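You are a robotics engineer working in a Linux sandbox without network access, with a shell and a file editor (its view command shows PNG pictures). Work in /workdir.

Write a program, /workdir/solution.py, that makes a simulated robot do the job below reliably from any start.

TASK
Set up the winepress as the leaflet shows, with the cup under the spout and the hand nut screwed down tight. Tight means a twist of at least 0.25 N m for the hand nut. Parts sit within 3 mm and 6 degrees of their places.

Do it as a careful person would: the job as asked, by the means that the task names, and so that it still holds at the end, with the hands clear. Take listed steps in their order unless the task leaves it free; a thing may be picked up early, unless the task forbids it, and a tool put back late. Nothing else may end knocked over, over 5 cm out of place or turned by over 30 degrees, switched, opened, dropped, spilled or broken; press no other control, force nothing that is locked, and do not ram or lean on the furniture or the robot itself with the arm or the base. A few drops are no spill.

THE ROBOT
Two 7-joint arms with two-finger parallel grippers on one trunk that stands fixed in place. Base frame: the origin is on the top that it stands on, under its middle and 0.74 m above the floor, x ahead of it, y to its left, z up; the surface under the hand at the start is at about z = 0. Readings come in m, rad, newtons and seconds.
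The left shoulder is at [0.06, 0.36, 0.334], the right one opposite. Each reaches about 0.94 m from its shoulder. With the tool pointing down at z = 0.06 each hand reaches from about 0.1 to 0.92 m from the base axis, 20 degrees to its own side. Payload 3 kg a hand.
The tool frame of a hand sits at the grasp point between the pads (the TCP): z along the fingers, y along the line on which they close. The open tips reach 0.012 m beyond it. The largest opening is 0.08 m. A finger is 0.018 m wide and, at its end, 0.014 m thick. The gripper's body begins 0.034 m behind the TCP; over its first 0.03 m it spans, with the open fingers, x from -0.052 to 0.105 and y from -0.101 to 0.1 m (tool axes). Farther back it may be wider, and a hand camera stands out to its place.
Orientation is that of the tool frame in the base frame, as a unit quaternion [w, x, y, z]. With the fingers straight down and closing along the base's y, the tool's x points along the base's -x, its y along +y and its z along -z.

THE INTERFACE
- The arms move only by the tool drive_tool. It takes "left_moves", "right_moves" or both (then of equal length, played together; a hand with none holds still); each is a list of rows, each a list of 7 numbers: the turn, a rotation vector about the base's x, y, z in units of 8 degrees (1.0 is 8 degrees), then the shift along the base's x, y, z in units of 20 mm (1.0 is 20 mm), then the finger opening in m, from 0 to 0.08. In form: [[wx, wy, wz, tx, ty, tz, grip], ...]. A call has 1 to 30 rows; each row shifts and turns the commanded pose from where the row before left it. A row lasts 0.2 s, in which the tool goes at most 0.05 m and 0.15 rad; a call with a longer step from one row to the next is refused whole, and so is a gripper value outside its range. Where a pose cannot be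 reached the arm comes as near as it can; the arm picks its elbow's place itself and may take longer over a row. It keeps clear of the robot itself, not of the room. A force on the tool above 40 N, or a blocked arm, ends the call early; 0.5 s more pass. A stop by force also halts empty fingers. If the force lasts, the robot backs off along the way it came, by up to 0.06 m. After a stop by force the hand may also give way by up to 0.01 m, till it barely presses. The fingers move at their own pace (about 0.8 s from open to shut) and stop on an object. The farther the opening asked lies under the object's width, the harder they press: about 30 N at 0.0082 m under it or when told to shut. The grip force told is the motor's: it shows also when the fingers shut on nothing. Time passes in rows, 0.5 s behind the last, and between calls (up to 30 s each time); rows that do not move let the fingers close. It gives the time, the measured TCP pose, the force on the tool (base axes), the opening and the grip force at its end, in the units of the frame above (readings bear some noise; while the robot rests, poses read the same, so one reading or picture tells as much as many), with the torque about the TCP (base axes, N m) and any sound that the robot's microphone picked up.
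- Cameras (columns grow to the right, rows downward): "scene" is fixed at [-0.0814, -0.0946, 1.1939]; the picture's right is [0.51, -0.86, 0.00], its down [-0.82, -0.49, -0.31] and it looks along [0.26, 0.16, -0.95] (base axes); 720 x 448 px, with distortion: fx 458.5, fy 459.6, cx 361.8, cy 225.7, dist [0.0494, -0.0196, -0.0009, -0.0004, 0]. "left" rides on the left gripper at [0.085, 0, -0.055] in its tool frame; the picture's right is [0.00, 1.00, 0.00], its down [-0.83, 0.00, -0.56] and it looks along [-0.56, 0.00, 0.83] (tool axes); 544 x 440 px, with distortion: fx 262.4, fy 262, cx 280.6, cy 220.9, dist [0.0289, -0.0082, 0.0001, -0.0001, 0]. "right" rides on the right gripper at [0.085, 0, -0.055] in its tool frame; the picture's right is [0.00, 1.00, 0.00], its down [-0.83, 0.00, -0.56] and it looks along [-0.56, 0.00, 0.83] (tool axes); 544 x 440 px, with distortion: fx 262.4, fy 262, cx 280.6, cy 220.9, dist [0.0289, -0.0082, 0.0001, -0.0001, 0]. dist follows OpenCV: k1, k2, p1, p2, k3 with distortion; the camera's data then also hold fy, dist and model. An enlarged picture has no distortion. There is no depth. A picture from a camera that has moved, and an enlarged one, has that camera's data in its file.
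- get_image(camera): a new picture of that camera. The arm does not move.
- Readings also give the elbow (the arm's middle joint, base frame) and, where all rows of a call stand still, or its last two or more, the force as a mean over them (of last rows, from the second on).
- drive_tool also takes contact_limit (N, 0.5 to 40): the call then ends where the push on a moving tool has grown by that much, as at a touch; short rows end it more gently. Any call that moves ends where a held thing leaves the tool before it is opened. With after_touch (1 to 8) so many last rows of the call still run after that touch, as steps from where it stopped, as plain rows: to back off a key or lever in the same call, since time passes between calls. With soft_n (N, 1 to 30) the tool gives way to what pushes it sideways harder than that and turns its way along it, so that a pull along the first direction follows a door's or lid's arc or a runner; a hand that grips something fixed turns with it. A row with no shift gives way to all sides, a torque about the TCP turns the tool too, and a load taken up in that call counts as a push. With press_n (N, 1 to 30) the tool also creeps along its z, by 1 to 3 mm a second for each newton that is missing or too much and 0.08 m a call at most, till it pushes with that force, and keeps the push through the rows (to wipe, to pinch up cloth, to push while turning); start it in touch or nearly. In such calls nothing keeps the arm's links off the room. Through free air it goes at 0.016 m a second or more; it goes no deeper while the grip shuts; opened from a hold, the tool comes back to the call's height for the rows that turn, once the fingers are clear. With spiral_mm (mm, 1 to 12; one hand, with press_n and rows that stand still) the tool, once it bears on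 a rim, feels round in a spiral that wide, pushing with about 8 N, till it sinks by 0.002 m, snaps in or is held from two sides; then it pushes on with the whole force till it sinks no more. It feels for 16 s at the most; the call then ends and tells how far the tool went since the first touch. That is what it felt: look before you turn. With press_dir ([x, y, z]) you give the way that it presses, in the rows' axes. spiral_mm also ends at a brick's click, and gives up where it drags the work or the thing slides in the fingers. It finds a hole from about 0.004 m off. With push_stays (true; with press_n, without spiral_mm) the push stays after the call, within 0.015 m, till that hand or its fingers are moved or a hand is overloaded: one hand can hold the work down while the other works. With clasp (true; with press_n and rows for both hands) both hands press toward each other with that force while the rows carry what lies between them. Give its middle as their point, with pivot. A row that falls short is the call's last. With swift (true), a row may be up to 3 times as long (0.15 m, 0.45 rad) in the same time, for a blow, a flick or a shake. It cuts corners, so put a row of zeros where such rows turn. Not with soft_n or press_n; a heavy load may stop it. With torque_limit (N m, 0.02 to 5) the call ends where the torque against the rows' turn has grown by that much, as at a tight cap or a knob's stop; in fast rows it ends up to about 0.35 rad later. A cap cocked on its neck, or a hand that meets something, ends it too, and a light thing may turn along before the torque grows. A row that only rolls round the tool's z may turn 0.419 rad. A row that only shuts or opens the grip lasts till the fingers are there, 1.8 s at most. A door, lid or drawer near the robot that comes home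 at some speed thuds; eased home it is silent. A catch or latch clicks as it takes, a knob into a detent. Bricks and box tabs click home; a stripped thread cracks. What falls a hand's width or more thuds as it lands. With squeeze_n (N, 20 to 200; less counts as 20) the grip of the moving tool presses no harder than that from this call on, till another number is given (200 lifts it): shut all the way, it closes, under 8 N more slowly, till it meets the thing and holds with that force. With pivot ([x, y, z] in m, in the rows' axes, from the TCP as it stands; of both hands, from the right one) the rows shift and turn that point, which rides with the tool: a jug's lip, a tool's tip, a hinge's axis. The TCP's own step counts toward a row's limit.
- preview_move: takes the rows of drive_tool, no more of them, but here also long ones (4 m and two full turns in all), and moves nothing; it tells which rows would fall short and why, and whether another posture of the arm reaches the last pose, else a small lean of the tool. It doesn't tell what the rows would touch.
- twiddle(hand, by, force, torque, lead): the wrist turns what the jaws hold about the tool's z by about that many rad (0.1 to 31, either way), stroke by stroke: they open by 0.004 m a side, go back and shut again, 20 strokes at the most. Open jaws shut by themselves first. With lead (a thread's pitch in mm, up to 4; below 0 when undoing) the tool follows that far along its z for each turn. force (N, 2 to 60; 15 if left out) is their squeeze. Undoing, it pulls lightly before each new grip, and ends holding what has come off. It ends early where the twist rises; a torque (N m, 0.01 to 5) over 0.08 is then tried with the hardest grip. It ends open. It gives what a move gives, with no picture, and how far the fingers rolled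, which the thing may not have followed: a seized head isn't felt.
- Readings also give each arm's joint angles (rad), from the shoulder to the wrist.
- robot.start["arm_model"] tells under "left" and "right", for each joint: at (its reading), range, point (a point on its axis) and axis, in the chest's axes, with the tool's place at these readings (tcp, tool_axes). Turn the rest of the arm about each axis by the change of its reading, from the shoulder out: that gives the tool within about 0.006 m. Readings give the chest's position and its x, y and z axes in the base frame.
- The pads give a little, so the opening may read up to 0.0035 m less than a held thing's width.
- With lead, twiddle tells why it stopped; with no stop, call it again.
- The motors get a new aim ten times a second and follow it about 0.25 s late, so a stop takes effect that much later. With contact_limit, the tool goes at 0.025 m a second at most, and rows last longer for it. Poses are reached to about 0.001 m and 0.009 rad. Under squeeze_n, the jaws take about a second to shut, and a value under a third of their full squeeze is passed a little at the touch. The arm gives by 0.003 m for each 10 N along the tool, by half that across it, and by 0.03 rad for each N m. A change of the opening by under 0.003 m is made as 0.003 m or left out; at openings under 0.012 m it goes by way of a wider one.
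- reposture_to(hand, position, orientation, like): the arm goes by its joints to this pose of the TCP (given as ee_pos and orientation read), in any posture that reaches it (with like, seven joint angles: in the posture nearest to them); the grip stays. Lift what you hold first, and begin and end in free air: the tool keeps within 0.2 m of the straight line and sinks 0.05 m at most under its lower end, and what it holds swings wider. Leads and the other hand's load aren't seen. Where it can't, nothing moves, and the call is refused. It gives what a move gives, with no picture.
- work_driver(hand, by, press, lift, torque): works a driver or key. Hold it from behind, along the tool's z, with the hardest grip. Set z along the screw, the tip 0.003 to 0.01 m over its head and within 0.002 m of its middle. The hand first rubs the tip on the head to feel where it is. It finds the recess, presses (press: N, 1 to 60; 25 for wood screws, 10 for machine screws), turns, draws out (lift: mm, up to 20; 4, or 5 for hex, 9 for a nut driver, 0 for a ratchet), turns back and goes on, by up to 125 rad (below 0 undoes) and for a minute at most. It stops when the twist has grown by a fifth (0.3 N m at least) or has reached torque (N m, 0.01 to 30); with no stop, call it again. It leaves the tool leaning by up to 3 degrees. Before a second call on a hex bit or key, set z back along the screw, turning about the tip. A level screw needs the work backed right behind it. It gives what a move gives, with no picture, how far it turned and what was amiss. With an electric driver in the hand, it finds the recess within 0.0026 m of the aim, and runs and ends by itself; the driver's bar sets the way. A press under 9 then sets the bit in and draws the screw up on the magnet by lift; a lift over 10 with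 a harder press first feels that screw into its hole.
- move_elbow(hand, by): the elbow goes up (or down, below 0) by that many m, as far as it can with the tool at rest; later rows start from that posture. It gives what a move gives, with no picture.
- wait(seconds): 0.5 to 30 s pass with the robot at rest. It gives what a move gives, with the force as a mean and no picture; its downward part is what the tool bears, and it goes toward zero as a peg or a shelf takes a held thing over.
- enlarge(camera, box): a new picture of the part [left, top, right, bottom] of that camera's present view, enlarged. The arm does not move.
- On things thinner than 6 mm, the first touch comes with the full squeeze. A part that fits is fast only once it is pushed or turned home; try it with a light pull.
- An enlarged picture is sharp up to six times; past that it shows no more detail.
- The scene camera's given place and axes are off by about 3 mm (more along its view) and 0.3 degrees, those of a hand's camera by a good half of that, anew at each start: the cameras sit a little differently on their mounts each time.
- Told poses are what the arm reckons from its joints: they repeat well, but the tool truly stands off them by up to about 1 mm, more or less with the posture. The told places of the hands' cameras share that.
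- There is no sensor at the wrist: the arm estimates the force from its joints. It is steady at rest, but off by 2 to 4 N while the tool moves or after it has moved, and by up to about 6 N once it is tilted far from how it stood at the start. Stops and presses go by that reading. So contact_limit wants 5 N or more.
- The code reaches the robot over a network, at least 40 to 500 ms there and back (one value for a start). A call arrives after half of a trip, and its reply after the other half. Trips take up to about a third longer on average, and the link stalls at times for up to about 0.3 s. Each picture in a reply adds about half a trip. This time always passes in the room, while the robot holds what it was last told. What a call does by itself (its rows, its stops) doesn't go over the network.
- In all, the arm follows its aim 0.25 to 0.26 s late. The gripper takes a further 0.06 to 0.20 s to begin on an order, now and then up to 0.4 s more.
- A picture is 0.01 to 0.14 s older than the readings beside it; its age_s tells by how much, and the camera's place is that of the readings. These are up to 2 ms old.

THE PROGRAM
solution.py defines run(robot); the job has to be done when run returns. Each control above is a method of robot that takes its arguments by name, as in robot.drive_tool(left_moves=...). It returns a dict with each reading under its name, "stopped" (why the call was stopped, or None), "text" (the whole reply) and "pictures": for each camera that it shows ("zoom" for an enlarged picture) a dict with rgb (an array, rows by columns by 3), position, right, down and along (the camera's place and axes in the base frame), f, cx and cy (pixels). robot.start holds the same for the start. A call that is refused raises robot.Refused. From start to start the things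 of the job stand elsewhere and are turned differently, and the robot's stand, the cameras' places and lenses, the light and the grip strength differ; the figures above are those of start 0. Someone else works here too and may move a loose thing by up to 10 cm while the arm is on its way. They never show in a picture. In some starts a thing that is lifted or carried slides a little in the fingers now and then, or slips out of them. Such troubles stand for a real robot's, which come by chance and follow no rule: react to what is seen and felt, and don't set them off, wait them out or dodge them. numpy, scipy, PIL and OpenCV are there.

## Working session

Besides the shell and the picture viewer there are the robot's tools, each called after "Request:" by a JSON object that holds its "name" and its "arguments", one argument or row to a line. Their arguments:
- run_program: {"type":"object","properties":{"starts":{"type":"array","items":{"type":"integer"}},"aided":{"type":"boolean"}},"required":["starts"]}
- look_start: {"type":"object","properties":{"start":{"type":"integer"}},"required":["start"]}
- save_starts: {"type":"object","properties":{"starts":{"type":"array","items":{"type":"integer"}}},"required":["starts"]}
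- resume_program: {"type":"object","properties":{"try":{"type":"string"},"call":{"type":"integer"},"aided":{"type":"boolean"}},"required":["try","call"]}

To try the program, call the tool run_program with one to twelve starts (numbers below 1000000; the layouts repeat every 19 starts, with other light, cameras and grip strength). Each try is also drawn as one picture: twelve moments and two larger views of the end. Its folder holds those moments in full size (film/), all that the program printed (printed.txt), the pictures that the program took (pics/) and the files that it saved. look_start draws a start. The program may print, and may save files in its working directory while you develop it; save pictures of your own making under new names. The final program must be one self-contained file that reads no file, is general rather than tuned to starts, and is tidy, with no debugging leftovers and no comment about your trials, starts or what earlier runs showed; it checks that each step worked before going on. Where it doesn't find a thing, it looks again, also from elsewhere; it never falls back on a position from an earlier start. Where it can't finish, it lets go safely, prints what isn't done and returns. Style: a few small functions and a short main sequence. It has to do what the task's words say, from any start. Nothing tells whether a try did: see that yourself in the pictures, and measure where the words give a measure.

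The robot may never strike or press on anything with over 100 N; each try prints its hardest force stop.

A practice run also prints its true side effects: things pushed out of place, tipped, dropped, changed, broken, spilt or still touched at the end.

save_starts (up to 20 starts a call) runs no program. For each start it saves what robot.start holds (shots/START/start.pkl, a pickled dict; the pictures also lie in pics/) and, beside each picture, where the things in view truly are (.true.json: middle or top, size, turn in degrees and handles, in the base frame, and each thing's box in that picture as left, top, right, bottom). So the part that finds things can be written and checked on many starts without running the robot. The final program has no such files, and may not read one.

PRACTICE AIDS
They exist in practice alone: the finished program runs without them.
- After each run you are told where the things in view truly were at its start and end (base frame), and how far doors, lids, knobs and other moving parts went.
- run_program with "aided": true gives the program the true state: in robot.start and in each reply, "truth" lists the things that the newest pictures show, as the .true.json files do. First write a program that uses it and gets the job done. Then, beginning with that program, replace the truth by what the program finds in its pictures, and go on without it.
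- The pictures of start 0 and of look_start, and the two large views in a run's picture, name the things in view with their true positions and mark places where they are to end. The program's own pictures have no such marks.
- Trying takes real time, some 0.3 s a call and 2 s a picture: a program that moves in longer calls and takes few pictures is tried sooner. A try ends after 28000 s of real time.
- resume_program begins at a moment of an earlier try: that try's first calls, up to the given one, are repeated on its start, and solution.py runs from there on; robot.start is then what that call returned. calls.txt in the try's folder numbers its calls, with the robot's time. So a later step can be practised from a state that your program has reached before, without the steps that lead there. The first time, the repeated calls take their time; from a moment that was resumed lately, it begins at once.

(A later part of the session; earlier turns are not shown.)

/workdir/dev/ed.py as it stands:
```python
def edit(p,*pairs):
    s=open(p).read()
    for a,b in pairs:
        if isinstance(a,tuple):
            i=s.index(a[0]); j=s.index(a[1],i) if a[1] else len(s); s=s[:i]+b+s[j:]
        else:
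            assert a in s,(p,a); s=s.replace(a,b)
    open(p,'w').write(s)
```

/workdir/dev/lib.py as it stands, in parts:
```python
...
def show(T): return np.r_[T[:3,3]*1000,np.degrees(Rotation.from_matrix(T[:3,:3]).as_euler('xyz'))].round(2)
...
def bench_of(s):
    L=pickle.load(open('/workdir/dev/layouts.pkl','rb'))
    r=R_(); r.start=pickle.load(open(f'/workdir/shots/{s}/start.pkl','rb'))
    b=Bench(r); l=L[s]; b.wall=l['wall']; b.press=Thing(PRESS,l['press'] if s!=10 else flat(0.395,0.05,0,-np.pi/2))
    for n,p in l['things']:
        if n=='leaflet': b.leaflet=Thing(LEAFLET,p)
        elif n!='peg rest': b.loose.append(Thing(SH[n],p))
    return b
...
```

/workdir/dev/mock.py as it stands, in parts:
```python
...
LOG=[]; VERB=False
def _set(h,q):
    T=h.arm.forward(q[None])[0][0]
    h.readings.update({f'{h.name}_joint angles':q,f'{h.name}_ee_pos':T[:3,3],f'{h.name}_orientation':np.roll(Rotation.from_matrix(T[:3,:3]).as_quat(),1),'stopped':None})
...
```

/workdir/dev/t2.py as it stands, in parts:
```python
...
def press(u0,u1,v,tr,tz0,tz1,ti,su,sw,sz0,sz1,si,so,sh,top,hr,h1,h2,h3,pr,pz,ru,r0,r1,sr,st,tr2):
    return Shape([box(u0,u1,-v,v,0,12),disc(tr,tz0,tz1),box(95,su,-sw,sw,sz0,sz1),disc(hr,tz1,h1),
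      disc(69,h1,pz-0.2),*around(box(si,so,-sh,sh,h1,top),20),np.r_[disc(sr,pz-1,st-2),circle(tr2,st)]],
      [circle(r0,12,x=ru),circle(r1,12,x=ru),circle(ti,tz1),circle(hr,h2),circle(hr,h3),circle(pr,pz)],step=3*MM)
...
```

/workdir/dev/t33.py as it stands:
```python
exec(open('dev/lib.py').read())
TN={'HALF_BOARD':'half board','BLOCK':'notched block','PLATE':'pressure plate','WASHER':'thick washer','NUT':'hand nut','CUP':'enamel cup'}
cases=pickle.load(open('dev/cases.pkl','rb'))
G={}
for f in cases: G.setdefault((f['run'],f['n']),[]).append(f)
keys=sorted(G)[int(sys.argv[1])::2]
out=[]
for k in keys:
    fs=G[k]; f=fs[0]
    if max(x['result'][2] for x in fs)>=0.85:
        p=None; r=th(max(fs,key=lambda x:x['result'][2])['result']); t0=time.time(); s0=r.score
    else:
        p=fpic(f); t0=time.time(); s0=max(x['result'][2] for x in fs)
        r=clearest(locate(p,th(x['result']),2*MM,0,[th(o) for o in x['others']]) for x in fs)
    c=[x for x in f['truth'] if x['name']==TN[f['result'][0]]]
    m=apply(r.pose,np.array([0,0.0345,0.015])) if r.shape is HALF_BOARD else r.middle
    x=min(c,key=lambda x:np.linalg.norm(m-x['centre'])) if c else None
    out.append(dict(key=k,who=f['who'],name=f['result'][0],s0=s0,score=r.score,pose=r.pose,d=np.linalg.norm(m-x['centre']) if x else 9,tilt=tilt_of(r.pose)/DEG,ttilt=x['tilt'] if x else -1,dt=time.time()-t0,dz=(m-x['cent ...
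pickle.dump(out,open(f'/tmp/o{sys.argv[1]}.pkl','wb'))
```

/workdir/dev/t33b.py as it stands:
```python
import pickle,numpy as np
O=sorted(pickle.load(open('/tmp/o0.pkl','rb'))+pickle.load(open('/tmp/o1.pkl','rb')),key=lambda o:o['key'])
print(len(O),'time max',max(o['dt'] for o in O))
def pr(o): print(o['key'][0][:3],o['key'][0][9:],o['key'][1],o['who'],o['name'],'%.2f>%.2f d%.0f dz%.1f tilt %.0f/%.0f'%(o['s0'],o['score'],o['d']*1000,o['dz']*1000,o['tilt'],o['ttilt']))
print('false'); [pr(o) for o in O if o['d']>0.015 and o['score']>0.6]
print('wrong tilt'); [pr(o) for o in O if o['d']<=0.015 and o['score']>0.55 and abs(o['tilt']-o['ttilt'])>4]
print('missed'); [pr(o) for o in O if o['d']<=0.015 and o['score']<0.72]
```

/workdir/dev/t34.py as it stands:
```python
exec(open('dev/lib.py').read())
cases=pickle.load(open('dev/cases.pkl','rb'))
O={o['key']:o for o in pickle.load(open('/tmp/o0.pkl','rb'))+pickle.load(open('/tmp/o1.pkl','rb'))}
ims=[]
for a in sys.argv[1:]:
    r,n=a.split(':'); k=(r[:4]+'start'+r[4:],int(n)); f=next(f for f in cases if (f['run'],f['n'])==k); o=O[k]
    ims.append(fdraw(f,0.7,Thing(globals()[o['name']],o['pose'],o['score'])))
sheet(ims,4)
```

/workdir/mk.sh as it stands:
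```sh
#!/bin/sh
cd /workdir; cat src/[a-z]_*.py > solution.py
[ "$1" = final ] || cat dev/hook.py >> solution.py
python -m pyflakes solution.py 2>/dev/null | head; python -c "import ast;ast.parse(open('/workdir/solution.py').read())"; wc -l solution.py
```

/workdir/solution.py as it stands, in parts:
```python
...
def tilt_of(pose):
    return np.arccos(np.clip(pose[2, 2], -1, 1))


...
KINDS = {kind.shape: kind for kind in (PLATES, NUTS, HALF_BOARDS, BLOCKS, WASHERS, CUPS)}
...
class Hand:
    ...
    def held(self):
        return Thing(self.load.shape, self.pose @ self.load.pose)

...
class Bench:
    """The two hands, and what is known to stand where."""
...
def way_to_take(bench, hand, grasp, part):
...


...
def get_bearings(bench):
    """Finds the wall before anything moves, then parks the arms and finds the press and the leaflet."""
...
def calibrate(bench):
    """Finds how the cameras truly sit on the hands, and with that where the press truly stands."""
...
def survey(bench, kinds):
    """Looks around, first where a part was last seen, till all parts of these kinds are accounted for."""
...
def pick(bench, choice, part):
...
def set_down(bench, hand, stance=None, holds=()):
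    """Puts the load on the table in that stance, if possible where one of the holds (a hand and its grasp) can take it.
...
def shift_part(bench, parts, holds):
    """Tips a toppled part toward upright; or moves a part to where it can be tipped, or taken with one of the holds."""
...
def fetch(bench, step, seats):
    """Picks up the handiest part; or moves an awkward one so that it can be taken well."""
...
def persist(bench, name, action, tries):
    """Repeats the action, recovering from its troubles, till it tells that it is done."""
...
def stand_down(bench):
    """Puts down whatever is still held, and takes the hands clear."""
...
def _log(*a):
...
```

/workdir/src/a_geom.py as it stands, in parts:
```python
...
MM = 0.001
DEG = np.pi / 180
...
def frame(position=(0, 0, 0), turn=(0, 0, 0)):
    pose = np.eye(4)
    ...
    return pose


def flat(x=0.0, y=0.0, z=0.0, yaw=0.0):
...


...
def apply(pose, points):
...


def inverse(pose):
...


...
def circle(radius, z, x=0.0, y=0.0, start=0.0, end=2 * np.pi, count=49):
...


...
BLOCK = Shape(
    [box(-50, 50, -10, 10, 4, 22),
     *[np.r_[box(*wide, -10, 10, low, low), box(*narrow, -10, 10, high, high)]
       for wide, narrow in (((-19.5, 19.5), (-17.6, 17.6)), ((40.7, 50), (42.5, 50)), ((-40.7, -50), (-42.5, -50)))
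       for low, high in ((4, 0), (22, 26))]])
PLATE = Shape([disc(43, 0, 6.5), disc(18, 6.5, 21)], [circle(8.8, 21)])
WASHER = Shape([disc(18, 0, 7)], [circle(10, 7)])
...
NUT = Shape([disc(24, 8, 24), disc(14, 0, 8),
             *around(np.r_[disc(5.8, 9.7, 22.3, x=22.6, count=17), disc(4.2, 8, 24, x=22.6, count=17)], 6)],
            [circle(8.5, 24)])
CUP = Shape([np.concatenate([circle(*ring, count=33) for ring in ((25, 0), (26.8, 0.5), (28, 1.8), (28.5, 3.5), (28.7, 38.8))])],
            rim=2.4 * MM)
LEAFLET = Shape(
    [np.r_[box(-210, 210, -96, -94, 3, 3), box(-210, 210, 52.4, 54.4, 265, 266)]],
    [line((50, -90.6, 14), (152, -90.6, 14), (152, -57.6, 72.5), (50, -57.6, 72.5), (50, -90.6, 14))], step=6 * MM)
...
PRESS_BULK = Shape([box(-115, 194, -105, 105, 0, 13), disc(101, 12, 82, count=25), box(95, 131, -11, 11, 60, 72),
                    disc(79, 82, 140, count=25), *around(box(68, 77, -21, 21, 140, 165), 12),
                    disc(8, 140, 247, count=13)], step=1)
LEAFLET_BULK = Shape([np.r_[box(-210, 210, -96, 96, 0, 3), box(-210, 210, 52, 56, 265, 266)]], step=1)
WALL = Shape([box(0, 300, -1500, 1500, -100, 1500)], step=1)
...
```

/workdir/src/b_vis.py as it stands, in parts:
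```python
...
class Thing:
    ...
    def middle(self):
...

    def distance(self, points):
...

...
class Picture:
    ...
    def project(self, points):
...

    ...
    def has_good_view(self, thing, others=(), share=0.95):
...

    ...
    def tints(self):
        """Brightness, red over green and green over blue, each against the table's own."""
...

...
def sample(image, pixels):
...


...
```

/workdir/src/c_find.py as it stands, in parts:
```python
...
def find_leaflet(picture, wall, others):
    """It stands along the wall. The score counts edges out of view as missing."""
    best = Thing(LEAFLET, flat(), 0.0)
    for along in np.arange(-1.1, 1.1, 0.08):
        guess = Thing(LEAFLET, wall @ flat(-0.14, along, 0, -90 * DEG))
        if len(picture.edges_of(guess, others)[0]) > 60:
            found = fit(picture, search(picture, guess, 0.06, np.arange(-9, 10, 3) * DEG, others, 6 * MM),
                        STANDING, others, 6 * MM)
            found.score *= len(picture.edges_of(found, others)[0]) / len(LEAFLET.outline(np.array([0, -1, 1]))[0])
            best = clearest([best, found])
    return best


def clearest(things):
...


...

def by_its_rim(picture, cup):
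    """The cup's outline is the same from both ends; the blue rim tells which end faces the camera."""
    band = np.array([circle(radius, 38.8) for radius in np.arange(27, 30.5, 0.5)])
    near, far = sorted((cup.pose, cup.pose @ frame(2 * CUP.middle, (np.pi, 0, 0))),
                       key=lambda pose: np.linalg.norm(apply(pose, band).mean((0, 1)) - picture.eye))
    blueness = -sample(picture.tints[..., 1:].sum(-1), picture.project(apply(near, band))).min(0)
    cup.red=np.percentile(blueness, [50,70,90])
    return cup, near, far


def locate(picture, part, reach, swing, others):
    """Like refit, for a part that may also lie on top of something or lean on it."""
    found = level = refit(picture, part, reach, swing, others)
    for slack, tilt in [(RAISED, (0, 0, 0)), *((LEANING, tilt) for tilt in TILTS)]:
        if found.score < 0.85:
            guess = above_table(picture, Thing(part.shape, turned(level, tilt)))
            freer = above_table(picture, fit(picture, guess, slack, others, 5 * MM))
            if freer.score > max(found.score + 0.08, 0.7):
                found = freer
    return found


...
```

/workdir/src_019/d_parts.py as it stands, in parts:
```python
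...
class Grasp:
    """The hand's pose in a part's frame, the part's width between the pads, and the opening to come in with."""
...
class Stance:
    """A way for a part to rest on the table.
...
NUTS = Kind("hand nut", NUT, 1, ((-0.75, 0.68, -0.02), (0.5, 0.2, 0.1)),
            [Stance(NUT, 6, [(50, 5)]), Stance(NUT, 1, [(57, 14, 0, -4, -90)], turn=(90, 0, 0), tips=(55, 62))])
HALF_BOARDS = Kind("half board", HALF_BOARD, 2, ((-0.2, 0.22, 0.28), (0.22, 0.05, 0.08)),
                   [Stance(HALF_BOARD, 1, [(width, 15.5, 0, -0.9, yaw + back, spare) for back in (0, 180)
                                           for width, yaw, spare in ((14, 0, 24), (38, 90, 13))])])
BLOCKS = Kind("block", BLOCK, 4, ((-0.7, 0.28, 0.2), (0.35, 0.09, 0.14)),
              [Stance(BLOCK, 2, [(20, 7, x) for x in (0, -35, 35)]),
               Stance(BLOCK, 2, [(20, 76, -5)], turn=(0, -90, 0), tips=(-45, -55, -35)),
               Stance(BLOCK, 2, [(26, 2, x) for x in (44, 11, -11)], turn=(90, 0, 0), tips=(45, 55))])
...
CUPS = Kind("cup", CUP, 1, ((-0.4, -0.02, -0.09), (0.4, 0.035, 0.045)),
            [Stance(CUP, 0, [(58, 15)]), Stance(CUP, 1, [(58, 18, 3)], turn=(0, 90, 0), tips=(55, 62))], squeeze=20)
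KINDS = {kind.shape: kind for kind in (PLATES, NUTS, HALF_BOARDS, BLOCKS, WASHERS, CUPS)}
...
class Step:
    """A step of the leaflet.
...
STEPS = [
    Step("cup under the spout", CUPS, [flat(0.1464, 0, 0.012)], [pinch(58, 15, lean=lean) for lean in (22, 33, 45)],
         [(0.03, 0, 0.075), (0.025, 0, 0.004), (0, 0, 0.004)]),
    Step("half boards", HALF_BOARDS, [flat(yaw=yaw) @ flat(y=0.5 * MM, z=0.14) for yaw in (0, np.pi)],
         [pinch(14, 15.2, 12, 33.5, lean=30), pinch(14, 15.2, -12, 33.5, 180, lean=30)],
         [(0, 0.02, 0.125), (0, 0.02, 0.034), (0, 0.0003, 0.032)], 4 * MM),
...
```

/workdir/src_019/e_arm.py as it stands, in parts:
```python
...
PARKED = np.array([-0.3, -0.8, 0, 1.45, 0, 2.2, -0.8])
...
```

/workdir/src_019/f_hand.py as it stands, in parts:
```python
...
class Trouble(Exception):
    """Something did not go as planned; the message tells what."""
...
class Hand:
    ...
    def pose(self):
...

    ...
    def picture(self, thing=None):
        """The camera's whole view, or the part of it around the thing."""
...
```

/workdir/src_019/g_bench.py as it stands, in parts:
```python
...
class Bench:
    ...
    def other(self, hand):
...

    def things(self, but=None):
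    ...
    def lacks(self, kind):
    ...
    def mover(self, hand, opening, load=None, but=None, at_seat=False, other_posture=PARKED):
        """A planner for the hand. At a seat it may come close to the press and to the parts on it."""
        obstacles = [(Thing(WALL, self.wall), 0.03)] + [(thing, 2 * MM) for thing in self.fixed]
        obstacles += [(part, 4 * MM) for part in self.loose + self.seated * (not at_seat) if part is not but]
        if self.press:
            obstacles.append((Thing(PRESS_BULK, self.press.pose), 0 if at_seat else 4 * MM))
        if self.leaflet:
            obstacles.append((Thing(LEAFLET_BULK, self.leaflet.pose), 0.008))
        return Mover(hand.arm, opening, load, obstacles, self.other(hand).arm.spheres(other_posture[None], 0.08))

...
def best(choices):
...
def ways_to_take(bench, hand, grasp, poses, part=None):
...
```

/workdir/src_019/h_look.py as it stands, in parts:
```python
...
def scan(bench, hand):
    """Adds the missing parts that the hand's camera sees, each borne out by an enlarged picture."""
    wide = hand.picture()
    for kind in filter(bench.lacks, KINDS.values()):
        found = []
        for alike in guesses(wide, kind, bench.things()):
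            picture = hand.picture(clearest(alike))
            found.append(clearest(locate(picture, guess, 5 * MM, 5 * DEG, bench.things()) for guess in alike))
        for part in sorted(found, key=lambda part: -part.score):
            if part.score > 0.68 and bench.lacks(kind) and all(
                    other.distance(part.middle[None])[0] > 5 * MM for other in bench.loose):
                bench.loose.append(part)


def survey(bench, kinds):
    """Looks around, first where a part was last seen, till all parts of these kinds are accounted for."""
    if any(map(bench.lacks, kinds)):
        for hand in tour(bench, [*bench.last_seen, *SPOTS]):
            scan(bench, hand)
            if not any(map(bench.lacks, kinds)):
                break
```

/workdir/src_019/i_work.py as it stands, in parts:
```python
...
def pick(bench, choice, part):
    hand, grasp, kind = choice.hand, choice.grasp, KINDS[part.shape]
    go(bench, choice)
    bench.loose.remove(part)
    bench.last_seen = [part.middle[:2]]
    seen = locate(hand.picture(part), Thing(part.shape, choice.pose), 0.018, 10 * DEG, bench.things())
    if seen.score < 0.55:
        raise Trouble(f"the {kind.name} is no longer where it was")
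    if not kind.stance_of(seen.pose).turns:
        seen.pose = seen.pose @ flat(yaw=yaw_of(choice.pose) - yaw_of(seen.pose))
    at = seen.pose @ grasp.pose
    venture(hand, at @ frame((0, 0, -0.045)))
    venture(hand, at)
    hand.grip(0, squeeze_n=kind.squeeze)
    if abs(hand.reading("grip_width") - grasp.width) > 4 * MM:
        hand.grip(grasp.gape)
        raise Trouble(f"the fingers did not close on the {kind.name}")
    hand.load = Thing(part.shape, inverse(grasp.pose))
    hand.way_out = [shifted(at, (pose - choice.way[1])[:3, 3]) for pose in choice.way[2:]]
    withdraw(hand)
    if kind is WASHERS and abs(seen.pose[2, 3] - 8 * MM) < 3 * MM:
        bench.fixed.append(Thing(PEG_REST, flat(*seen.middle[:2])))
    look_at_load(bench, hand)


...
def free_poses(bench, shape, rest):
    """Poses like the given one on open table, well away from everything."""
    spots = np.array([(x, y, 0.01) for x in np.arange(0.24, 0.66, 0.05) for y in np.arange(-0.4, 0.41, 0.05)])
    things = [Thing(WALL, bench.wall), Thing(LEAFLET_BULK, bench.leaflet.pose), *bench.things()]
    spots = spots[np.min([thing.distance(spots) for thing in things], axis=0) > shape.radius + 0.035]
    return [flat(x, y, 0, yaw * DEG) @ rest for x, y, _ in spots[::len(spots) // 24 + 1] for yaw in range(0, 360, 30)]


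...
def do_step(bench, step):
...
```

```bash
cd /workdir && python - <<'EOF'
exec(open('dev/ed.py').read())
edit('src/c_find.py',(('def by_its_rim(','def locate('),'''def by_its_rim(picture, cup):
    """The cup's outline is the same from both ends; the blue rim tells which end faces the camera."""
    band = np.array([circle(radius, 38.8) for radius in np.arange(27, 30.5, 0.5)])
    near, far = sorted((cup.pose, cup.pose @ frame(2 * CUP.middle, (np.pi, 0, 0))),
                       key=lambda pose: np.linalg.norm(apply(pose, band).mean((0, 1)) - picture.eye))
    blue = sample(picture.tints[..., 1:].sum(-1), picture.project(apply(near, band))).min(0) < -0.3
    return Thing(CUP, near if blue.mean() > 0.3 else far, cup.score)


'''),
('''                found = freer
    return found''','''                found = freer
    return by_its_rim(picture, found) if part.shape is CUP else found'''),
('            best = clearest([best, found])\n    return best','            best = clearest([best, found])\n    return Thing(LEAFLET_BULK, best.pose, best.score)'))
edit('src/g_bench.py',('(Thing(LEAFLET_BULK, self.leaflet.pose), 0.008)','(self.leaflet, 0.008)'))
edit('src/i_work.py',('[Thing(WALL, bench.wall), Thing(LEAFLET_BULK, bench.leaflet.pose), *bench.things()]','[Thing(WALL, bench.wall), *bench.things()]'),
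('''    if seen.score < 0.55:
        raise Trouble(f"the {kind.name} is no longer''','''    if seen.score < 0.55 or seen.pose[:3, 2] @ choice.pose[:3, 2] < 0.8:
        raise Trouble(f"the {kind.name} is no longer'''))
edit('src/d_parts.py',('''            [Stance(CUP, 0, [(58, 15)]), Stance(CUP, 1, [(58, 18, 3)], turn=(0, 90, 0), tips=(55, 62))], squeeze=20)''',
'''            [Stance(CUP, 0, [(58, 15)]), Stance(CUP, 1, [(58, 18, 3)], turn=(0, 90, 0), tips=(55, 62)),
             Stance(CUP, 0, [(58, 18)], turn=(0, 180, 0), tips=(55, 62))], squeeze=20)'''),
('''            [Stance(NUT, 6, [(50, 5)]), Stance(NUT, 1, [(57, 14, 0, -4, -90)], turn=(90, 0, 0), tips=(55, 62))])''',
'''            [Stance(NUT, 6, [(50, 5)]), Stance(NUT, 1, [(57, 14, 0, -4, -90)], turn=(90, 0, 0), tips=(55, 62)),
             Stance(NUT, 6, [(57, 8, 0, 0, -90)], turn=(180, 0, 0), tips=(45, 50, 55, 62))])'''))
edit('src/a_geom.py',('            [circle(8.5, 24)])','            [circle(8.5, 24), circle(8.5, 0)])'))
edit('dev/lib.py',('b.leaflet=Thing(LEAFLET,p)','b.leaflet=Thing(LEAFLET_BULK,p)'))
EOF
cat > dev/t29.py <<'EOF'
exec(open('/workdir/dev/lib.py').read())
for s in (5,0):
    b=bench_of(s)
    for kind in (NUTS,CUPS):
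      for i,st in enumerate(kind.stances):
        if not st.tips: continue
        goal=kind.stances[i-1]
        out=[]
        for g in st.tips:
            r=[]
            for stance in (st,goal):
              poses=free_poses(b,kind.shape,stance.pose)
              h=b.hands[0]
              hold=Grasp(g.pose,g.width,g.width+0.012)
              r.append(len([x.comfort for x in ways_to_take(b,h,hold,poses) if x]))
            out.append(tuple(r))
        print(s,kind.name,i,len(poses),out,flush=True)
EOF
export OMP_NUM_THREADS=1 OPENBLAS_NUM_THREADS=1; python dev/t29.py; python dev/t34.py 019_47:257 019_47:152
```

```text
5 hand nut 1 264 [(47, 49), (38, 48)]
5 hand nut 2 264 [(60, 0), (57, 44), (45, 47), (37, 54)]
5 cup 1 180 [(50, 45), (42, 45)]
5 cup 2 180 [(51, 43), (44, 48)]
0 hand nut 1 204 [(28, 51), (23, 59)]
0 hand nut 2 204 [(42, 0), (32, 46), (22, 52), (20, 65)]
0 cup 1 192 [(28, 50), (21, 56)]
0 cup 2 192 [(30, 49), (21, 61)]
```

View /workdir/my/m.png

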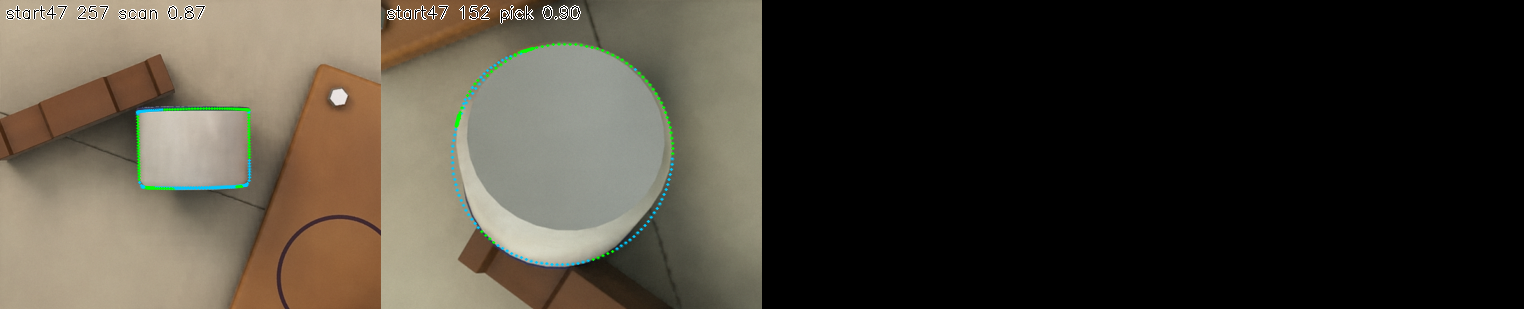

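```bash
cd /workdir && python - <<'EOF'
exec(open('dev/ed.py').read())
edit('src/c_find.py',('np.array([circle(radius, 38.8) for radius in np.arange(27, 30.5, 0.5)])','np.array([circle(*ring) for ring in product(np.arange(27, 30.5, 0.5), (37.6, 38.8, 40))])'))
edit('src/d_parts.py',('[(57, 8, 0, 0, -90)], turn=(180, 0, 0), tips=(45, 50, 55, 62))','[(57, 6, 0, 0, -90)], turn=(180, 0, 0), tips=(50, 53))'))
EOF
export OMP_NUM_THREADS=1 OPENBLAS_NUM_THREADS=1; python dev/t29.py | grep "nut 2"; cat dev/t30.py; python dev/t30.py 2>&1 | tail -30
```

```text
5 hand nut 2 264 [(55, 44), (47, 48)]
0 hand nut 2 204 [(30, 45), (24, 47)]
import sys; A=sys.argv[1:]; sys.argv=sys.argv[:1]
exec(open('/workdir/dev/mock.py').read())
def explain(m,q,floor):
    c,r=m.arm.spheres(q,m.opening,m.load)
    rooms=[((t.distance(c)-r-be),NAMES[id(t.shape)]) for t,be in m.obstacles]
    d,w=cKDTree(m.other_arm[0][0]).query(c,3); rooms.append(((d-m.other_arm[1][w]).min(-1)-r-0.015,'other')); rooms.append((5*(c[...,2]-r-floor),'floor'))
    ro,n=min(rooms,key=lambda x:x[0].min())
    return f'{n}:{ro.min()*1000:.0f}@s{ro.min(0).argmin()}/t{ro.min(1).argmin()}'
_route=Mover.route
class Done(BaseException): pass
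def route(self,a,b,floor):
    r=_route(self,a,b,floor)
    if r is None:
        N=self.waypoints(a,b)
        for i,n in enumerate(N):
            print(i,n.round(2),show(self.arm.forward(n[None])[0][0]).round(),explain(self,n[None],floor),explain(self,np.linspace(a,n,33),floor),explain(self,np.linspace(n,b,33),floor),file=sys.stderr)
        raise Done
    return r
Mover.route=route
for s in eval(A[0]):
    try: play(s,int(A[1]))
    except Done: print()
Traceback (most recent call last):
  File "/workdir/dev/t30.py", line 20, in <module>
    for s in eval(A[0]):
                  ~^^^
IndexError: list index out of range
```

```bash
cd /workdir && export OMP_NUM_THREADS=1 OPENBLAS_NUM_THREADS=1; sed -i "s/^    if max(x\['result'\]\[2\] for x in fs)>=0.85:/    fs=[{**x,'others':[(('LEAFLET_BULK',)+o[1:]) if o[0]=='LEAFLET' else o for o in x['others']]} for x in fs]\n    if max(x['result'][2] for x in fs)>=0.85 and f['result'][0]!='CUP':/" dev/t33.py; (python dev/t33.py 0 & python dev/t33.py 1; wait); python dev/t33b.py
```

```text
765 time max 1.2598605155944824
false
017 8 72 scan CUP 0.53>0.75 d452 dz-0.1 tilt 180/0
019 38 76 scan CUP 0.92>0.92 d9000 dz0.0 tilt 180/-1
019 38 84 pick CUP 0.88>0.93 d9000 dz0.0 tilt 180/-1
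019 38 171 pick CUP 0.60>0.98 d9000 dz0.0 tilt 180/-1
019 52 73 scan CUP 0.37>1.00 d430 dz12.8 tilt 50/0
019 52 397 pick BLOCK 0.63>1.00 d9000 dz0.0 tilt 0/-1
019 52 461 pick BLOCK 0.82>0.91 d9000 dz0.0 tilt 0/-1
019 55 596 scan NUT 0.64>0.65 d9000 dz0.0 tilt 0/-1
019 55 600 scan NUT 0.65>0.86 d9000 dz0.0 tilt 0/-1
019 55 617 scan NUT 0.77>0.77 d9000 dz0.0 tilt 0/-1
019 55 622 pick NUT 0.41>0.79 d9000 dz0.0 tilt 0/-1
019 55 628 scan NUT 0.62>0.63 d9000 dz0.0 tilt 0/-1
019 55 632 scan NUT 0.65>0.65 d9000 dz0.0 tilt 0/-1
019 55 649 scan NUT 0.80>0.80 d9000 dz0.0 tilt 0/-1
019 55 653 pick NUT 0.27>0.87 d9000 dz0.0 tilt 0/-1
019 55 659 scan NUT 0.63>0.62 d9000 dz0.0 tilt 0/-1
019 55 663 scan NUT 0.64>0.64 d9000 dz0.0 tilt 0/-1
019 55 680 scan NUT 0.78>0.78 d9000 dz0.0 tilt 0/-1
019 55 685 pick NUT 0.55>0.85 d9000 dz0.0 tilt 0/-1
wrong tilt
019 42 248 scan BLOCK 0.57>0.81 d4 dz-1.5 tilt 87/82
019 42 492 scan BLOCK 0.84>0.84 d2 dz-0.1 tilt 0/180
019 42 593 pick BLOCK 0.90>0.90 d3 dz-0.1 tilt 0/180
019 47 80 scan CUP 0.69>0.82 d12 dz-11.4 tilt 177/151
019 47 81 scan CUP 0.57>0.74 d9 dz-6.8 tilt 173/151
019 47 86 scan CUP 0.53>0.78 d3 dz0.6 tilt 156/151
019 47 92 scan CUP 0.56>0.77 d10 dz-8.4 tilt 170/151
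019 47 93 scan CUP 0.62>0.72 d7 dz-3.8 tilt 169/151
019 47 99 scan CUP 0.59>0.75 d1 dz0.1 tilt 108/151
019 47 109 scan CUP 0.75>0.86 d7 dz-6.5 tilt 164/151
019 47 114 scan CUP 0.63>0.75 d1 dz0.5 tilt 69/151
019 47 118 scan CUP 0.62>0.76 d2 dz-1.6 tilt 96/151
019 47 145 scan CUP 0.58>0.83 d8 dz-7.6 tilt 167/151
019 47 161 scan CUP 0.60>0.73 d12 dz-10.3 tilt 174/151
019 47 166 scan CUP 0.46>0.76 d4 dz1.4 tilt 156/151
019 47 172 scan CUP 0.57>0.79 d10 dz-8.3 tilt 169/151
019 47 173 scan CUP 0.65>0.71 d8 dz-6.4 tilt 175/151
019 47 190 scan CUP 0.79>0.79 d13 dz-12.6 tilt 180/151
019 47 199 scan CUP 0.64>0.76 d2 dz-1.6 tilt 96/151
019 47 234 scan CUP 0.60>0.76 d7 dz-7.2 tilt 166/151
019 47 241 scan CUP 0.84>0.83 d13 dz-12.6 tilt 180/151
019 47 246 pick CUP 0.63>0.73 d5 dz-4.2 tilt 164/151
019 52 514 pick BLOCK 0.77>0.90 d2 dz0.7 tilt 0/180
019 52 596 scan WASHER 0.96>0.96 d3 dz-1.5 tilt 0/5
019 52 613 scan WASHER 0.96>0.96 d2 dz-1.5 tilt 0/6
019 55 246 scan BLOCK 0.94>0.94 d1 dz-0.0 tilt 0/180
019 55 252 pick BLOCK 0.93>0.93 d2 dz-0.2 tilt 0/180
019 55 384 pick BLOCK 0.87>0.87 d1 dz-0.2 tilt 0/180
missed
019 40 162 scan HALF_BOARD 0.53>0.53 d10 dz-10.0 tilt 0/21
019 40 290 scan HALF_BOARD 0.53>0.54 d10 dz-10.0 tilt 0/21
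019 47 93 scan CUP 0.62>0.72 d7 dz-3.8 tilt 169/151
019 47 144 scan CUP 0.46>0.46 d5 dz-3.3 tilt 90/151
019 47 173 scan CUP 0.65>0.71 d8 dz-6.4 tilt 175/151
```

```bash
cd /workdir && python - <<'EOF'
exec(open('dev/ed.py').read())
edit('src/h_look.py',(('''            found.append(clearest(locate(''','def survey'),'''            part = clearest(locate(picture, guess, 5 * MM, 5 * DEG, bench.things()) for guess in alike)
            if part.score > 0.76 and picture.has_good_view(part, bench.things(), 0.5):
                found.append(part)
        for part in sorted(found, key=lambda part: -part.score):
            if bench.lacks(kind) and all(other.distance(part.middle[None])[0] > 5 * MM for other in bench.loose):
                bench.loose.append(part)


'''))
EOF
cat dev/mock.py; grep -n "press \[\|wall \[" runs/019_start42/log.txt | cut -c1-250; sed -n 1108,1124p runs/019_start42/log.txt | cut -c1-260; grep "fit scan BLOCK 0.[89]" runs/019_start42/log.txt | cut -c1-200 | tail -12
```

```text
exec(open('/workdir/dev/lib.py').read())
import io,contextlib
LOG=[]; VERB=False
def _set(h,q):
    T=h.arm.forward(q[None])[0][0]
    h.readings.update({f'{h.name}_joint angles':q,f'{h.name}_ee_pos':T[:3,3],f'{h.name}_orientation':np.roll(Rotation.from_matrix(T[:3,:3]).as_quat(),1),'stopped':None})
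def _call(self,control,**a):
    self.calls=getattr(self,'calls',0)+1
    if control=='reposture_to':
        q=np.array(a['like']); self.travelled=getattr(self,'travelled',0)+gap(self.pose,self.arm.forward(q[None])[0][0]); _set(self,q)
    elif control=='drive_tool':
        q=self.posture; T=self.pose
        for r in a[self.name+'_moves']:
            T=T.copy(); T[:3,:3]=Rotation.from_rotvec(np.array(r[:3])*8*DEG).as_matrix()@T[:3,:3]; T[:3,3]+=np.array(r[3:6])*0.02
            q=self.arm.solve(q[None],T[None],3)[0][0]
        _set(self,q); self.readings[self.name+'_grip_width']=r[6] or self.expected
    elif control=='twiddle': return 'rose to the torque'
Hand.call=_call
Hand.picture=lambda self,thing=None: None
def locate(p,part,*a): return Thing(part.shape,part.pose,1.0)
def look_at_load(b,h): pass
def look_at_press(b,h): return b.press.pose
def check_seat(b,h,w,l=0): b.seated.append(Thing(w.shape,b.press.pose@w.pose))
def survey(b,k): pass
_pick,_set_down,_place=pick,set_down,place
def pick(b,c,part):
    if c: c.hand.expected=c.grasp.width
    LOG.append(f'{KINDS[part.shape].name[:2]}{c.hand.name[0].upper() if c else "?"}{c.comfort:.1f}'); return _pick(b,c,part)
def set_down(b,h,*a):
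    LOG.append('down'); return _set_down(b,h,*a)
def place(b,c,*a):
    LOG.append(f'>{c.comfort:.1f}'); return _place(b,c,*a)
def free(b,t):
    o=[Thing(WALL,b.wall),Thing(LEAFLET_BULK,b.leaflet.pose),Thing(PRESS_BULK,b.press.pose),*b.fixed,*b.loose]
    pts=apply(t.pose,t.shape.edges[::4,0])
    return min(x.distance(pts).min() for x in o)>0.012
def scenario(s,seed):
    b=bench_of(s); rng=np.random.default_rng(abs(seed)*100+s)
    for h in b.hands: _set(h,PARKED.copy())
    if not b.leaflet: b.leaflet=Thing(LEAFLET,b.wall@flat(-0.14,b.press.pose[1,3]+0.33,0,-np.pi/2))
    for k in KINDS.values():
        while b.lacks(k):
            t=Thing(k.shape,flat(rng.uniform(0.15,0.6),rng.uniform(-0.5,0.5),0,rng.uniform(0,7)))
            if free(b,t): b.loose.append(t)
    if seed>=100:
        for p in [p for p in b.loose if p.shape is BLOCK]:
            b.loose.remove(p)
            for _ in range(100):
                t=Thing(BLOCK,flat(*(p.middle[:2]+rng.normal(size=2)*0.015),0,yaw_of(p.pose)+rng.normal()*0.25)@BLOCKS.stances[2].pose)
                if free(b,t): break
            else: t=p
            b.loose.append(t)
    elif seed>0:
        for p in [b.loose[i] for i in rng.permutation(len(b.loose))[:3]]:
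            if p.shape is WASHER: continue
            b.loose.remove(p); k=KINDS[p.shape]
            for _ in range(100):
                a=rng.uniform(0,7); st=k.stances[-1] if p.shape is BLOCK and rng.random()<0.7 else k.stances[rng.integers(len(k.stances))] if TOPPLE else k.stances[0]
                t=Thing(p.shape,flat(*(p.middle[:2]+rng.uniform(0.03,0.1)*np.array([np.cos(a),np.sin(a)])),0,yaw_of(p.pose)+rng.normal()*0.6)@st.pose)
                if free(b,t): break
            else: t=p
            b.loose.append(t)
    return b
TOPPLE=False
def play(s,seed):
    b=scenario(s,seed); LOG.clear(); t0=time.process_time(); out=io.StringIO(); res='ok'
    with contextlib.redirect_stdout(out):
        try:
            for step in (STEPS[2:4] if seed>=100 else STEPS[:1] if seed<0 else STEPS): do_step(b,step)
        except Stuck as e: res='FAIL %s %s'%(e,[(show(p.pose)[[0,1,3,4,5]].round().tolist()) for p in b.loose if p.shape is step.kind.shape])
    from collections import Counter
    msgs=Counter(out.getvalue().split('\n')[:-1])
    print(s,seed,res,dict(msgs) or '','downs',LOG.count('down'),'calls',sum(getattr(h,'calls',0) for h in b.hands),'t%.0f'%(time.process_time()-t0),' '.join(LOG[:60]) if VERB else '',flush=True)
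    return b
if __name__=='__main__' and len(sys.argv)>2:
    VERB='v' in sys.argv; TOPPLE='t' in sys.argv
    for seed in eval(sys.argv[2]):
        for s in eval(sys.argv[1]): play(s,seed)
4:   7   11.5  wall [828.   0.   0.   0.   0.   0.] press [393.1 149.9  -0.   -0.   -0.  -89.9] 0.83 leaflet [681.3 466.5  -0.1  -0.    0.  -93.5] 0.73
33:  35   65.2  press [393.3 149.8  -0.   -0.   -0.  -90.1] [-0.1 -2.  -3.  -0.1  0.1 -0. ] [-1.3 -1.6  0.9 -0.1 -0.1 -0.1]
 709 1496.4     fit look_at_load BLOCK 0.93 [  22.    35.6    0.2  -89.8   -0.1 -160.1] moved [-0. -0.  2.] 
 709 1496.4     fit look_at_load BLOCK 0.93 [  22.    35.6    0.3  -90.    -0.1 -160.1] moved [ 0. -0. -2.] 
 709 1496.4    load [  22.    -0.3   35.6 -179.9   19.9 -179.9] truth-est [ 2.6 -0.2 -0. ] yaw 90.0 tilt 0
 710 1496.4    fit look_at_press PRESS 0.72 [391.9 150.7   0.3  -0.1   0.  -89.9] moved [-1.2  0.9  0.3] 
 711 1499.2    . l drive_tool [ -0.1   0.4 -16.7] g0 [ 362.8  117.6  197.8 -179.8  -19.9   90.4] w19.0 F [-0.2 -0.9  3.2] q [ 0.65 -0.12  0.12  2.56 -0.28  0.97 -0.61] 
 712 1500.4    . l drive_tool [0. 0. 0.] g25 [ 362.4  117.8  196.3 -179.8  -19.9   90.4] w25.0 F [-0.4 -1.6  0.2] q [ 0.65 -0.12  0.12  2.57 -0.28  0.96 -0.61] 
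 713 1504.3    . l drive_tool [  0.4 -23.9  65.8] g25 [ 363.5   94.   261.8 -179.8  -19.9   90.4] w25.0 F [ 1.2 -1.1 -0.8] q [ 0.67 -0.19  0.14  2.45 -0.23  1.15 -0.64] 
 714 1504.3    fit look_at_press PRESS 0.70 [391.5 150.7   0.2  -0.   -0.  -89.9] moved [-1.7  0.9  0.2] 
 715 1504.3    fit check_seat BLOCK 0.93 [361.9 150.5 172.1   0.   -0.1 -89.7] moved [ 0.2 -0.1 -0.1] truth-est [ 3.2 -0.5 -0.1] yaw 90.0 tilt 0
 715 1504.3   > fetch upper blocks
 715 1504.3    > shift_part
 715 1504.3     > pick right 0.80
 716 1512.5      . l reposture_to  [195.4 401.3 796.3 167.8  11.4 150. ] w25.0 F [-1.7 -2.1  1.4] q [-0.31 -0.8   0.    1.45  0.01  2.2  -0.81] 
 716 1512.5      ! pick no free route for the right arm
 716 1512.5     ! shift_part no free route for the right arm
 716 1512.5    ! fetch no free route for the right arm
 716 1512.5   > recover
 540 1130.2    fit scan BLOCK 0.89 [236.3  69.4 -15.9  90.   -0.  131.5] moved [-18.7  -2.5 -25.9] truth-est [28.   2.  34.9] yaw -43.0 tilt 82
 540 1130.2    fit scan BLOCK 0.93 [260.2  69.4  11.5  82.6   8.1 136.6] moved [ 4.1 -1.6  3.1] truth-est [5.2 1.1 5.9] yaw -43.0 tilt 82
 561 1181.3    fit scan BLOCK 0.95 [263.4  73.8  14.1  81.9   7.8 137.2] moved [ 2.8 -4.4  5.9] truth-est [ 2.1 -3.4  3.1] yaw -43.0 tilt 82
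 567 1193.2    fit scan BLOCK 0.96 [264.3  73.2  14.7  82.3   8.  136.9] moved [-0.1 -1.   6.4] truth-est [ 1.1 -2.7  2.6] yaw -43.0 tilt 82
 583 1228.6    fit scan BLOCK 0.87 [259.5  58.1  10.1  82.5   8.3 136.8] moved [ 3.7 -3.1  1.8] truth-est [ 5.9 12.3  7.2] yaw -43.0 tilt 82
 618 1296.3    fit scan BLOCK 0.97 [264.2  73.   13.4  82.6   7.7 137. ] moved [-0.3 -0.4  5. ] truth-est [ 1.2 -2.6  4. ] yaw -43.0 tilt 82
 623 1306.7    fit scan BLOCK 0.91 [262.4  68.9  14.5  81.7   8.4 136.9] moved [2.2 2.5 6.3] truth-est [3.  1.5 2.7] yaw -43.0 tilt 82
 628 1315.3    fit scan BLOCK 0.96 [264.   74.6  12.8  82.4   7.8 137.1] moved [-1.2 -0.   4.5] truth-est [ 1.4 -4.2  4.5] yaw -43.0 tilt 82
 634 1331.0    fit scan BLOCK 0.81 [262.5  71.1  15.9  82.    8.1 136.7] moved [ 1.6  0.5 -1.1] truth-est [ 2.8 -0.7  1.3] yaw -43.0 tilt 82
 654 1370.6    fit scan BLOCK 0.84 [420.8 -74.   10.   90.   -0.   26. ] moved [-0.1  0.5 -0. ] truth-est [ 1.5 -0.3  0. ] yaw 26.0 tilt 90
 654 1370.6    fit scan BLOCK 0.83 [420.8 -74.1   9.   90.   -0.   26. ] moved [ 0.  -0.1 -1. ] truth-est [ 1.5 -0.2  1. ] yaw 26.0 tilt 90
 654 1370.6    fit scan BLOCK 0.88 [420.9 -74.1   8.9  89.7  -0.6  26. ] moved [ 0.1 -0.1 -1. ] truth-est [ 1.4 -0.2  1. ] yaw 26.0 tilt 90
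```

```bash
cd /workdir && sed -i 's/b.leaflet=Thing(LEAFLET,b.wall/b.leaflet=Thing(LEAFLET_BULK,b.wall/' dev/mock.py && cat > dev/t38.py <<'EOF'
import sys; A=sys.argv[1:]; sys.argv=sys.argv[:1]
exec(open('/workdir/dev/mock.py').read())
VERB=True
def scenario(s,seed):
    b=bench_of(s); rng=np.random.default_rng(seed)
    for h in b.hands: _set(h,PARKED.copy())
    if not b.leaflet: b.leaflet=Thing(LEAFLET_BULK,b.wall@flat(-0.14,b.press.pose[1,3]+0.33,0,-np.pi/2))
    b.loose=[p for p in b.loose if p.shape in (PLATE,NUT,WASHER)]
    if seed==0:
        b.press.pose=flat(0.3933,0.1498,0,-90.1*DEG)
        T=frame((0.2642,0.073,0.016),Rotation.from_euler('xyz',(82.6,7.7,137),degrees=True).as_rotvec()); b.loose.append(Thing(BLOCK,T))
    else:
        k=[BLOCKS,HALF_BOARDS][seed%2]
        while True:
            a=rng.uniform(0,7); st=k.stances[-1] if rng.random()<0.5 else k.stances[0]
            t=Thing(k.shape,flat(*(b.press.pose[:2,3]+rng.uniform(0.11,0.2)*np.array([np.cos(a),np.sin(a)])),0,rng.uniform(0,7))@st.pose)
            o=[Thing(WALL,b.wall),b.leaflet,Thing(PRESS_BULK,b.press.pose),*b.fixed,*b.loose]
            if 0.002<min(x.distance(apply(t.pose,t.shape.edges[::4,0])).min() for x in o)<0.03: break
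        b.loose.append(t)
    return b
def play(s,seed):
    b=scenario(s,seed); LOG.clear(); t0=time.process_time(); out=io.StringIO(); res='ok'; p=b.loose[-1]
    step=STEPS[3] if p.shape is BLOCK else STEPS[1]; step=Step(step.name,step.kind,step.seats[:1],step.grasps,step.way,step.play)
    globals()['is_filled']=lambda *a: False
    with contextlib.redirect_stdout(out):
        try: do_step(b,step)
        except Stuck as e: res='FAIL'
    from collections import Counter
    print(s,seed,res,show(inverse(b.press.pose)@p.pose).round(),dict(Counter(out.getvalue().split('\n')[:-1])) or '','t%.0f'%(time.process_time()-t0),' '.join(LOG[:8]),flush=True)
for s,seed in eval(A[0]): play(s,seed)
EOF
export OMP_NUM_THREADS=1 OPENBLAS_NUM_THREADS=1; (timeout 560 python dev/t38.py "[(4,0)]+[(s%19,s) for s in range(1,40,2)]" > /tmp/a.txt & timeout 560 python dev/t38.py "[(s%19,s) for s in range(2,41,2)]" > /tmp/b.txt; wait); cat /tmp/a.txt /tmp/b.txt | cut -c1-230
```

```text
4 0 FAIL [  77. -129.   16.   83.    8. -133.] {'upper blocks: out of reach': 16} t56 bl?-inf bl?-inf bl?-inf bl?-inf bl?-inf bl?-inf bl?-inf bl?-inf
1 1 ok [-184.  -96.   -0.   -0.    0. -106.]  t5 haR1.9 down haR1.9 >1.2
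3 3 ok [  -1. -165.    0.    0.   -0.  131.]  t2 haL1.2 >1.0
5 5 ok [-200.   -5.   -0.    0.    0.  -74.]  t5 haR2.0 down haL2.0 >1.2
7 7 ok [ -81. -127.   -0.    0.   -0.  152.]  t6 haR1.0 down haL2.0 >1.2
9 9 ok [-155.  -58.    0.    0.   -0.  127.]  t2 haR2.0 >1.0
11 11 ok [  18.  181.   -0.   -0.    0. -159.]  t1 haR1.4 >1.2
13 13 ok [  54. -173.   -0.   -0.    0.  -70.]  t7 haL2.0 down haL1.9 >1.2
15 15 ok [  42. -193.   -0.    0.    0.   68.] {'half boards: no free route for the left arm': 2} t6 haL1.9 >1.0 >0.0 down haR1.4 >1.2
17 17 ok [-17. 178.   0.  -0.   0. 171.]  t6 haL2.0 down haR1.8 >1.2
0 19 ok [-193. -108.    0.   -0.   -0.  -95.]  t6 haR2.0 down haL2.0 >1.2
2 21 ok [ -15. -146.   -0.    0.    0.  165.]  t7 haR2.0 down haR2.0 >1.2
4 23 ok [-194.   78.   -0.    0.   -0.  -90.]  t1 haL1.5 >1.2
6 25 ok [ 17. 176.  -0.   0.   0.  47.]  t1 haL1.3 >1.2
8 27 ok [-120.  -94.    0.    0.   -0.  111.]  t2 haR0.9 >1.2
10 29 ok [ -63.  180.    0.    0.    0. -164.]  t6 haL1.7 down haR1.9 >1.2
12 31 ok [-191.   23.    0.   -0.   -0. -142.]  t2 haL1.1 >1.2
14 33 ok [  32. -190.   -0.    0.    0.  -26.]  t2 haL1.9 >1.2
16 35 ok [121. 181.   0.  -0.  -0. 155.]  t5 haL2.0 down haR2.0 >1.2
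18 37 ok [-125. -107.    0.    0.    0.  116.]  t1 haR1.1 >1.2
1 39 FAIL [-56. 137.   0.   0.   0.  -6.] {'half boards: out of reach': 16} t47 ha?-inf ha?-inf ha?-inf ha?-inf ha?-inf ha?-inf ha?-inf ha?-inf
2 2 ok [ -17. -147.   -0.   -0.   -0.  -16.]  t6 blL1.2 down blL2.0 >1.9
4 4 ok [  45. -146.    0.    0.    0.  177.]  t2 blL1.0 >1.6
6 6 FAIL [-104.  135.    0.   -0.   -0. -136.] {'upper blocks: out of reach': 16} t51 bl?-inf bl?-inf bl?-inf bl?-inf bl?-inf bl?-inf bl?-inf bl?-inf
8 8 ok [  -9.  131.   10.   90.   -0. -156.]  t9 blR1.6 down blL1.9 down blR2.0 >1.9
10 10 FAIL [-80. 158.  10.  90.  -0. 150.] {'upper blocks: out of reach': 16} t52 bl?-inf bl?-inf bl?-inf bl?-inf bl?-inf bl?-inf bl?-inf bl?-inf
12 12 ok [-117. -141.   10.   90.   -0.  137.]  t15 blR0.9 down blR2.0 down blR2.0 down blR2.0 >1.9
14 14 ok [  23. -176.   -0.   -0.   -0.  116.]  t1 blL1.9 >1.9
16 16 ok [-173.   93.    0.   -0.   -0.  125.]  t1 blL2.0 >1.9
18 18 ok [-82. 147.   0.  -0.   0. -39.]  t5 blR1.1 down blR2.0 >1.9
1 20 ok [  21. -158.   -0.   -0.   -0.  144.]  t1 blL1.8 >1.9
3 22 ok [-129.  135.    0.    0.    0.   21.]  t1 blR1.1 >1.9
5 24 ok [  -1. -150.   10.   90.    0.  -22.] {'upper blocks: no free route for the right arm': 5} t23 blR1.1 blR1.3 blR1.1 down down down down blL1.6
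7 26 FAIL [ 93. 139.  -0.  -0.  -0. 158.] {'upper blocks: out of reach': 16} t41 bl?-inf bl?-inf bl?-inf bl?-inf bl?-inf bl?-inf bl?-inf bl?-inf
9 28 ok [ 53. 171.  -0.   0.  -0. 104.]  t1 blR2.0 >1.9
11 30 ok [-14. 163.  10.  90.  -0.  38.]  t8 blR1.9 down blL1.9 down blR2.0 >1.9
13 32 FAIL [-56. 160.  -0.  -0.   0. -55.] {'upper blocks: out of reach': 16} t50 bl?-inf bl?-inf bl?-inf bl?-inf bl?-inf bl?-inf bl?-inf bl?-inf
15 34 FAIL [ -4. 132.  -0.   0.   0.  -9.] {'upper blocks: out of reach': 16} t54 bl?-inf bl?-inf bl?-inf bl?-inf bl?-inf bl?-inf bl?-inf bl?-inf
17 36 ok [ 37. 158.   0.  -0.  -0.  29.]  t2 blR1.9 >1.9
0 38 ok [-32. 184.  10.  90.  -0. -71.]  t15 blR1.7 down blL1.9 down blR1.9 down blR2.0 >1.9
2 40 FAIL [ -25.  163.   10.   90.   -0. -114.] {'upper blocks: out of reach': 16} t55 bl?-inf bl?-inf bl?-inf bl?-inf bl?-inf bl?-inf bl?-inf bl?-inf
```

```bash
cd /workdir && cat > dev/flip.py <<'EOF'

# ---- dev: turn cup and nut over first, then have them set upright
def _flip(robot):
    bench = Bench(robot)
    get_bearings(bench); calibrate(bench); survey(bench, KINDS.values())
    for kind, step in ((CUPS, STEPS[0]), (NUTS, STEPS[-1])):
        try:
            for i, st in enumerate(kind.stances[1:], 1):
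                def over():
                    survey(bench, [kind])
                    part = next(p for p in bench.loose if p.shape is kind.shape)
                    choice = best(way_to_take(bench, hand, grasp, part) for hand, grasp in product(bench.hands, st.tips))
                    holds = list(product(bench.hands, st.tips))
                    if not choice:
                        shift_part(bench, [part], holds); return False
                    pick(bench, choice, part)
                    set_down(bench, choice.hand, st, list(product(bench.hands, kind.stances[-1].tips)))
                    return True
                persist(bench, 'flip', over, 4)
            part = bench.loose.pop(); bench.last_seen = [part.middle[:2]]
            _log('FLIPPED', kind.name); print('flipped', kind.name)
            def back():
                if any(h.load for h in bench.hands): return True
                survey(bench, [kind]); fetch(bench, step, step.seats)
            persist(bench, 'back', back, 10)
            h = next(h for h in bench.hands if h.load); print('upright', kind.name, tilt_of(h.held.pose) / DEG)
            set_down(bench, h)
        except (Stuck, Trouble, StopIteration) as e: print('failed', kind.name, e)
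    stand_down(bench)
_run = _flip
EOF
./mk.sh && cat dev/flip.py >> solution.py
```

```text
1595 solution.py
```

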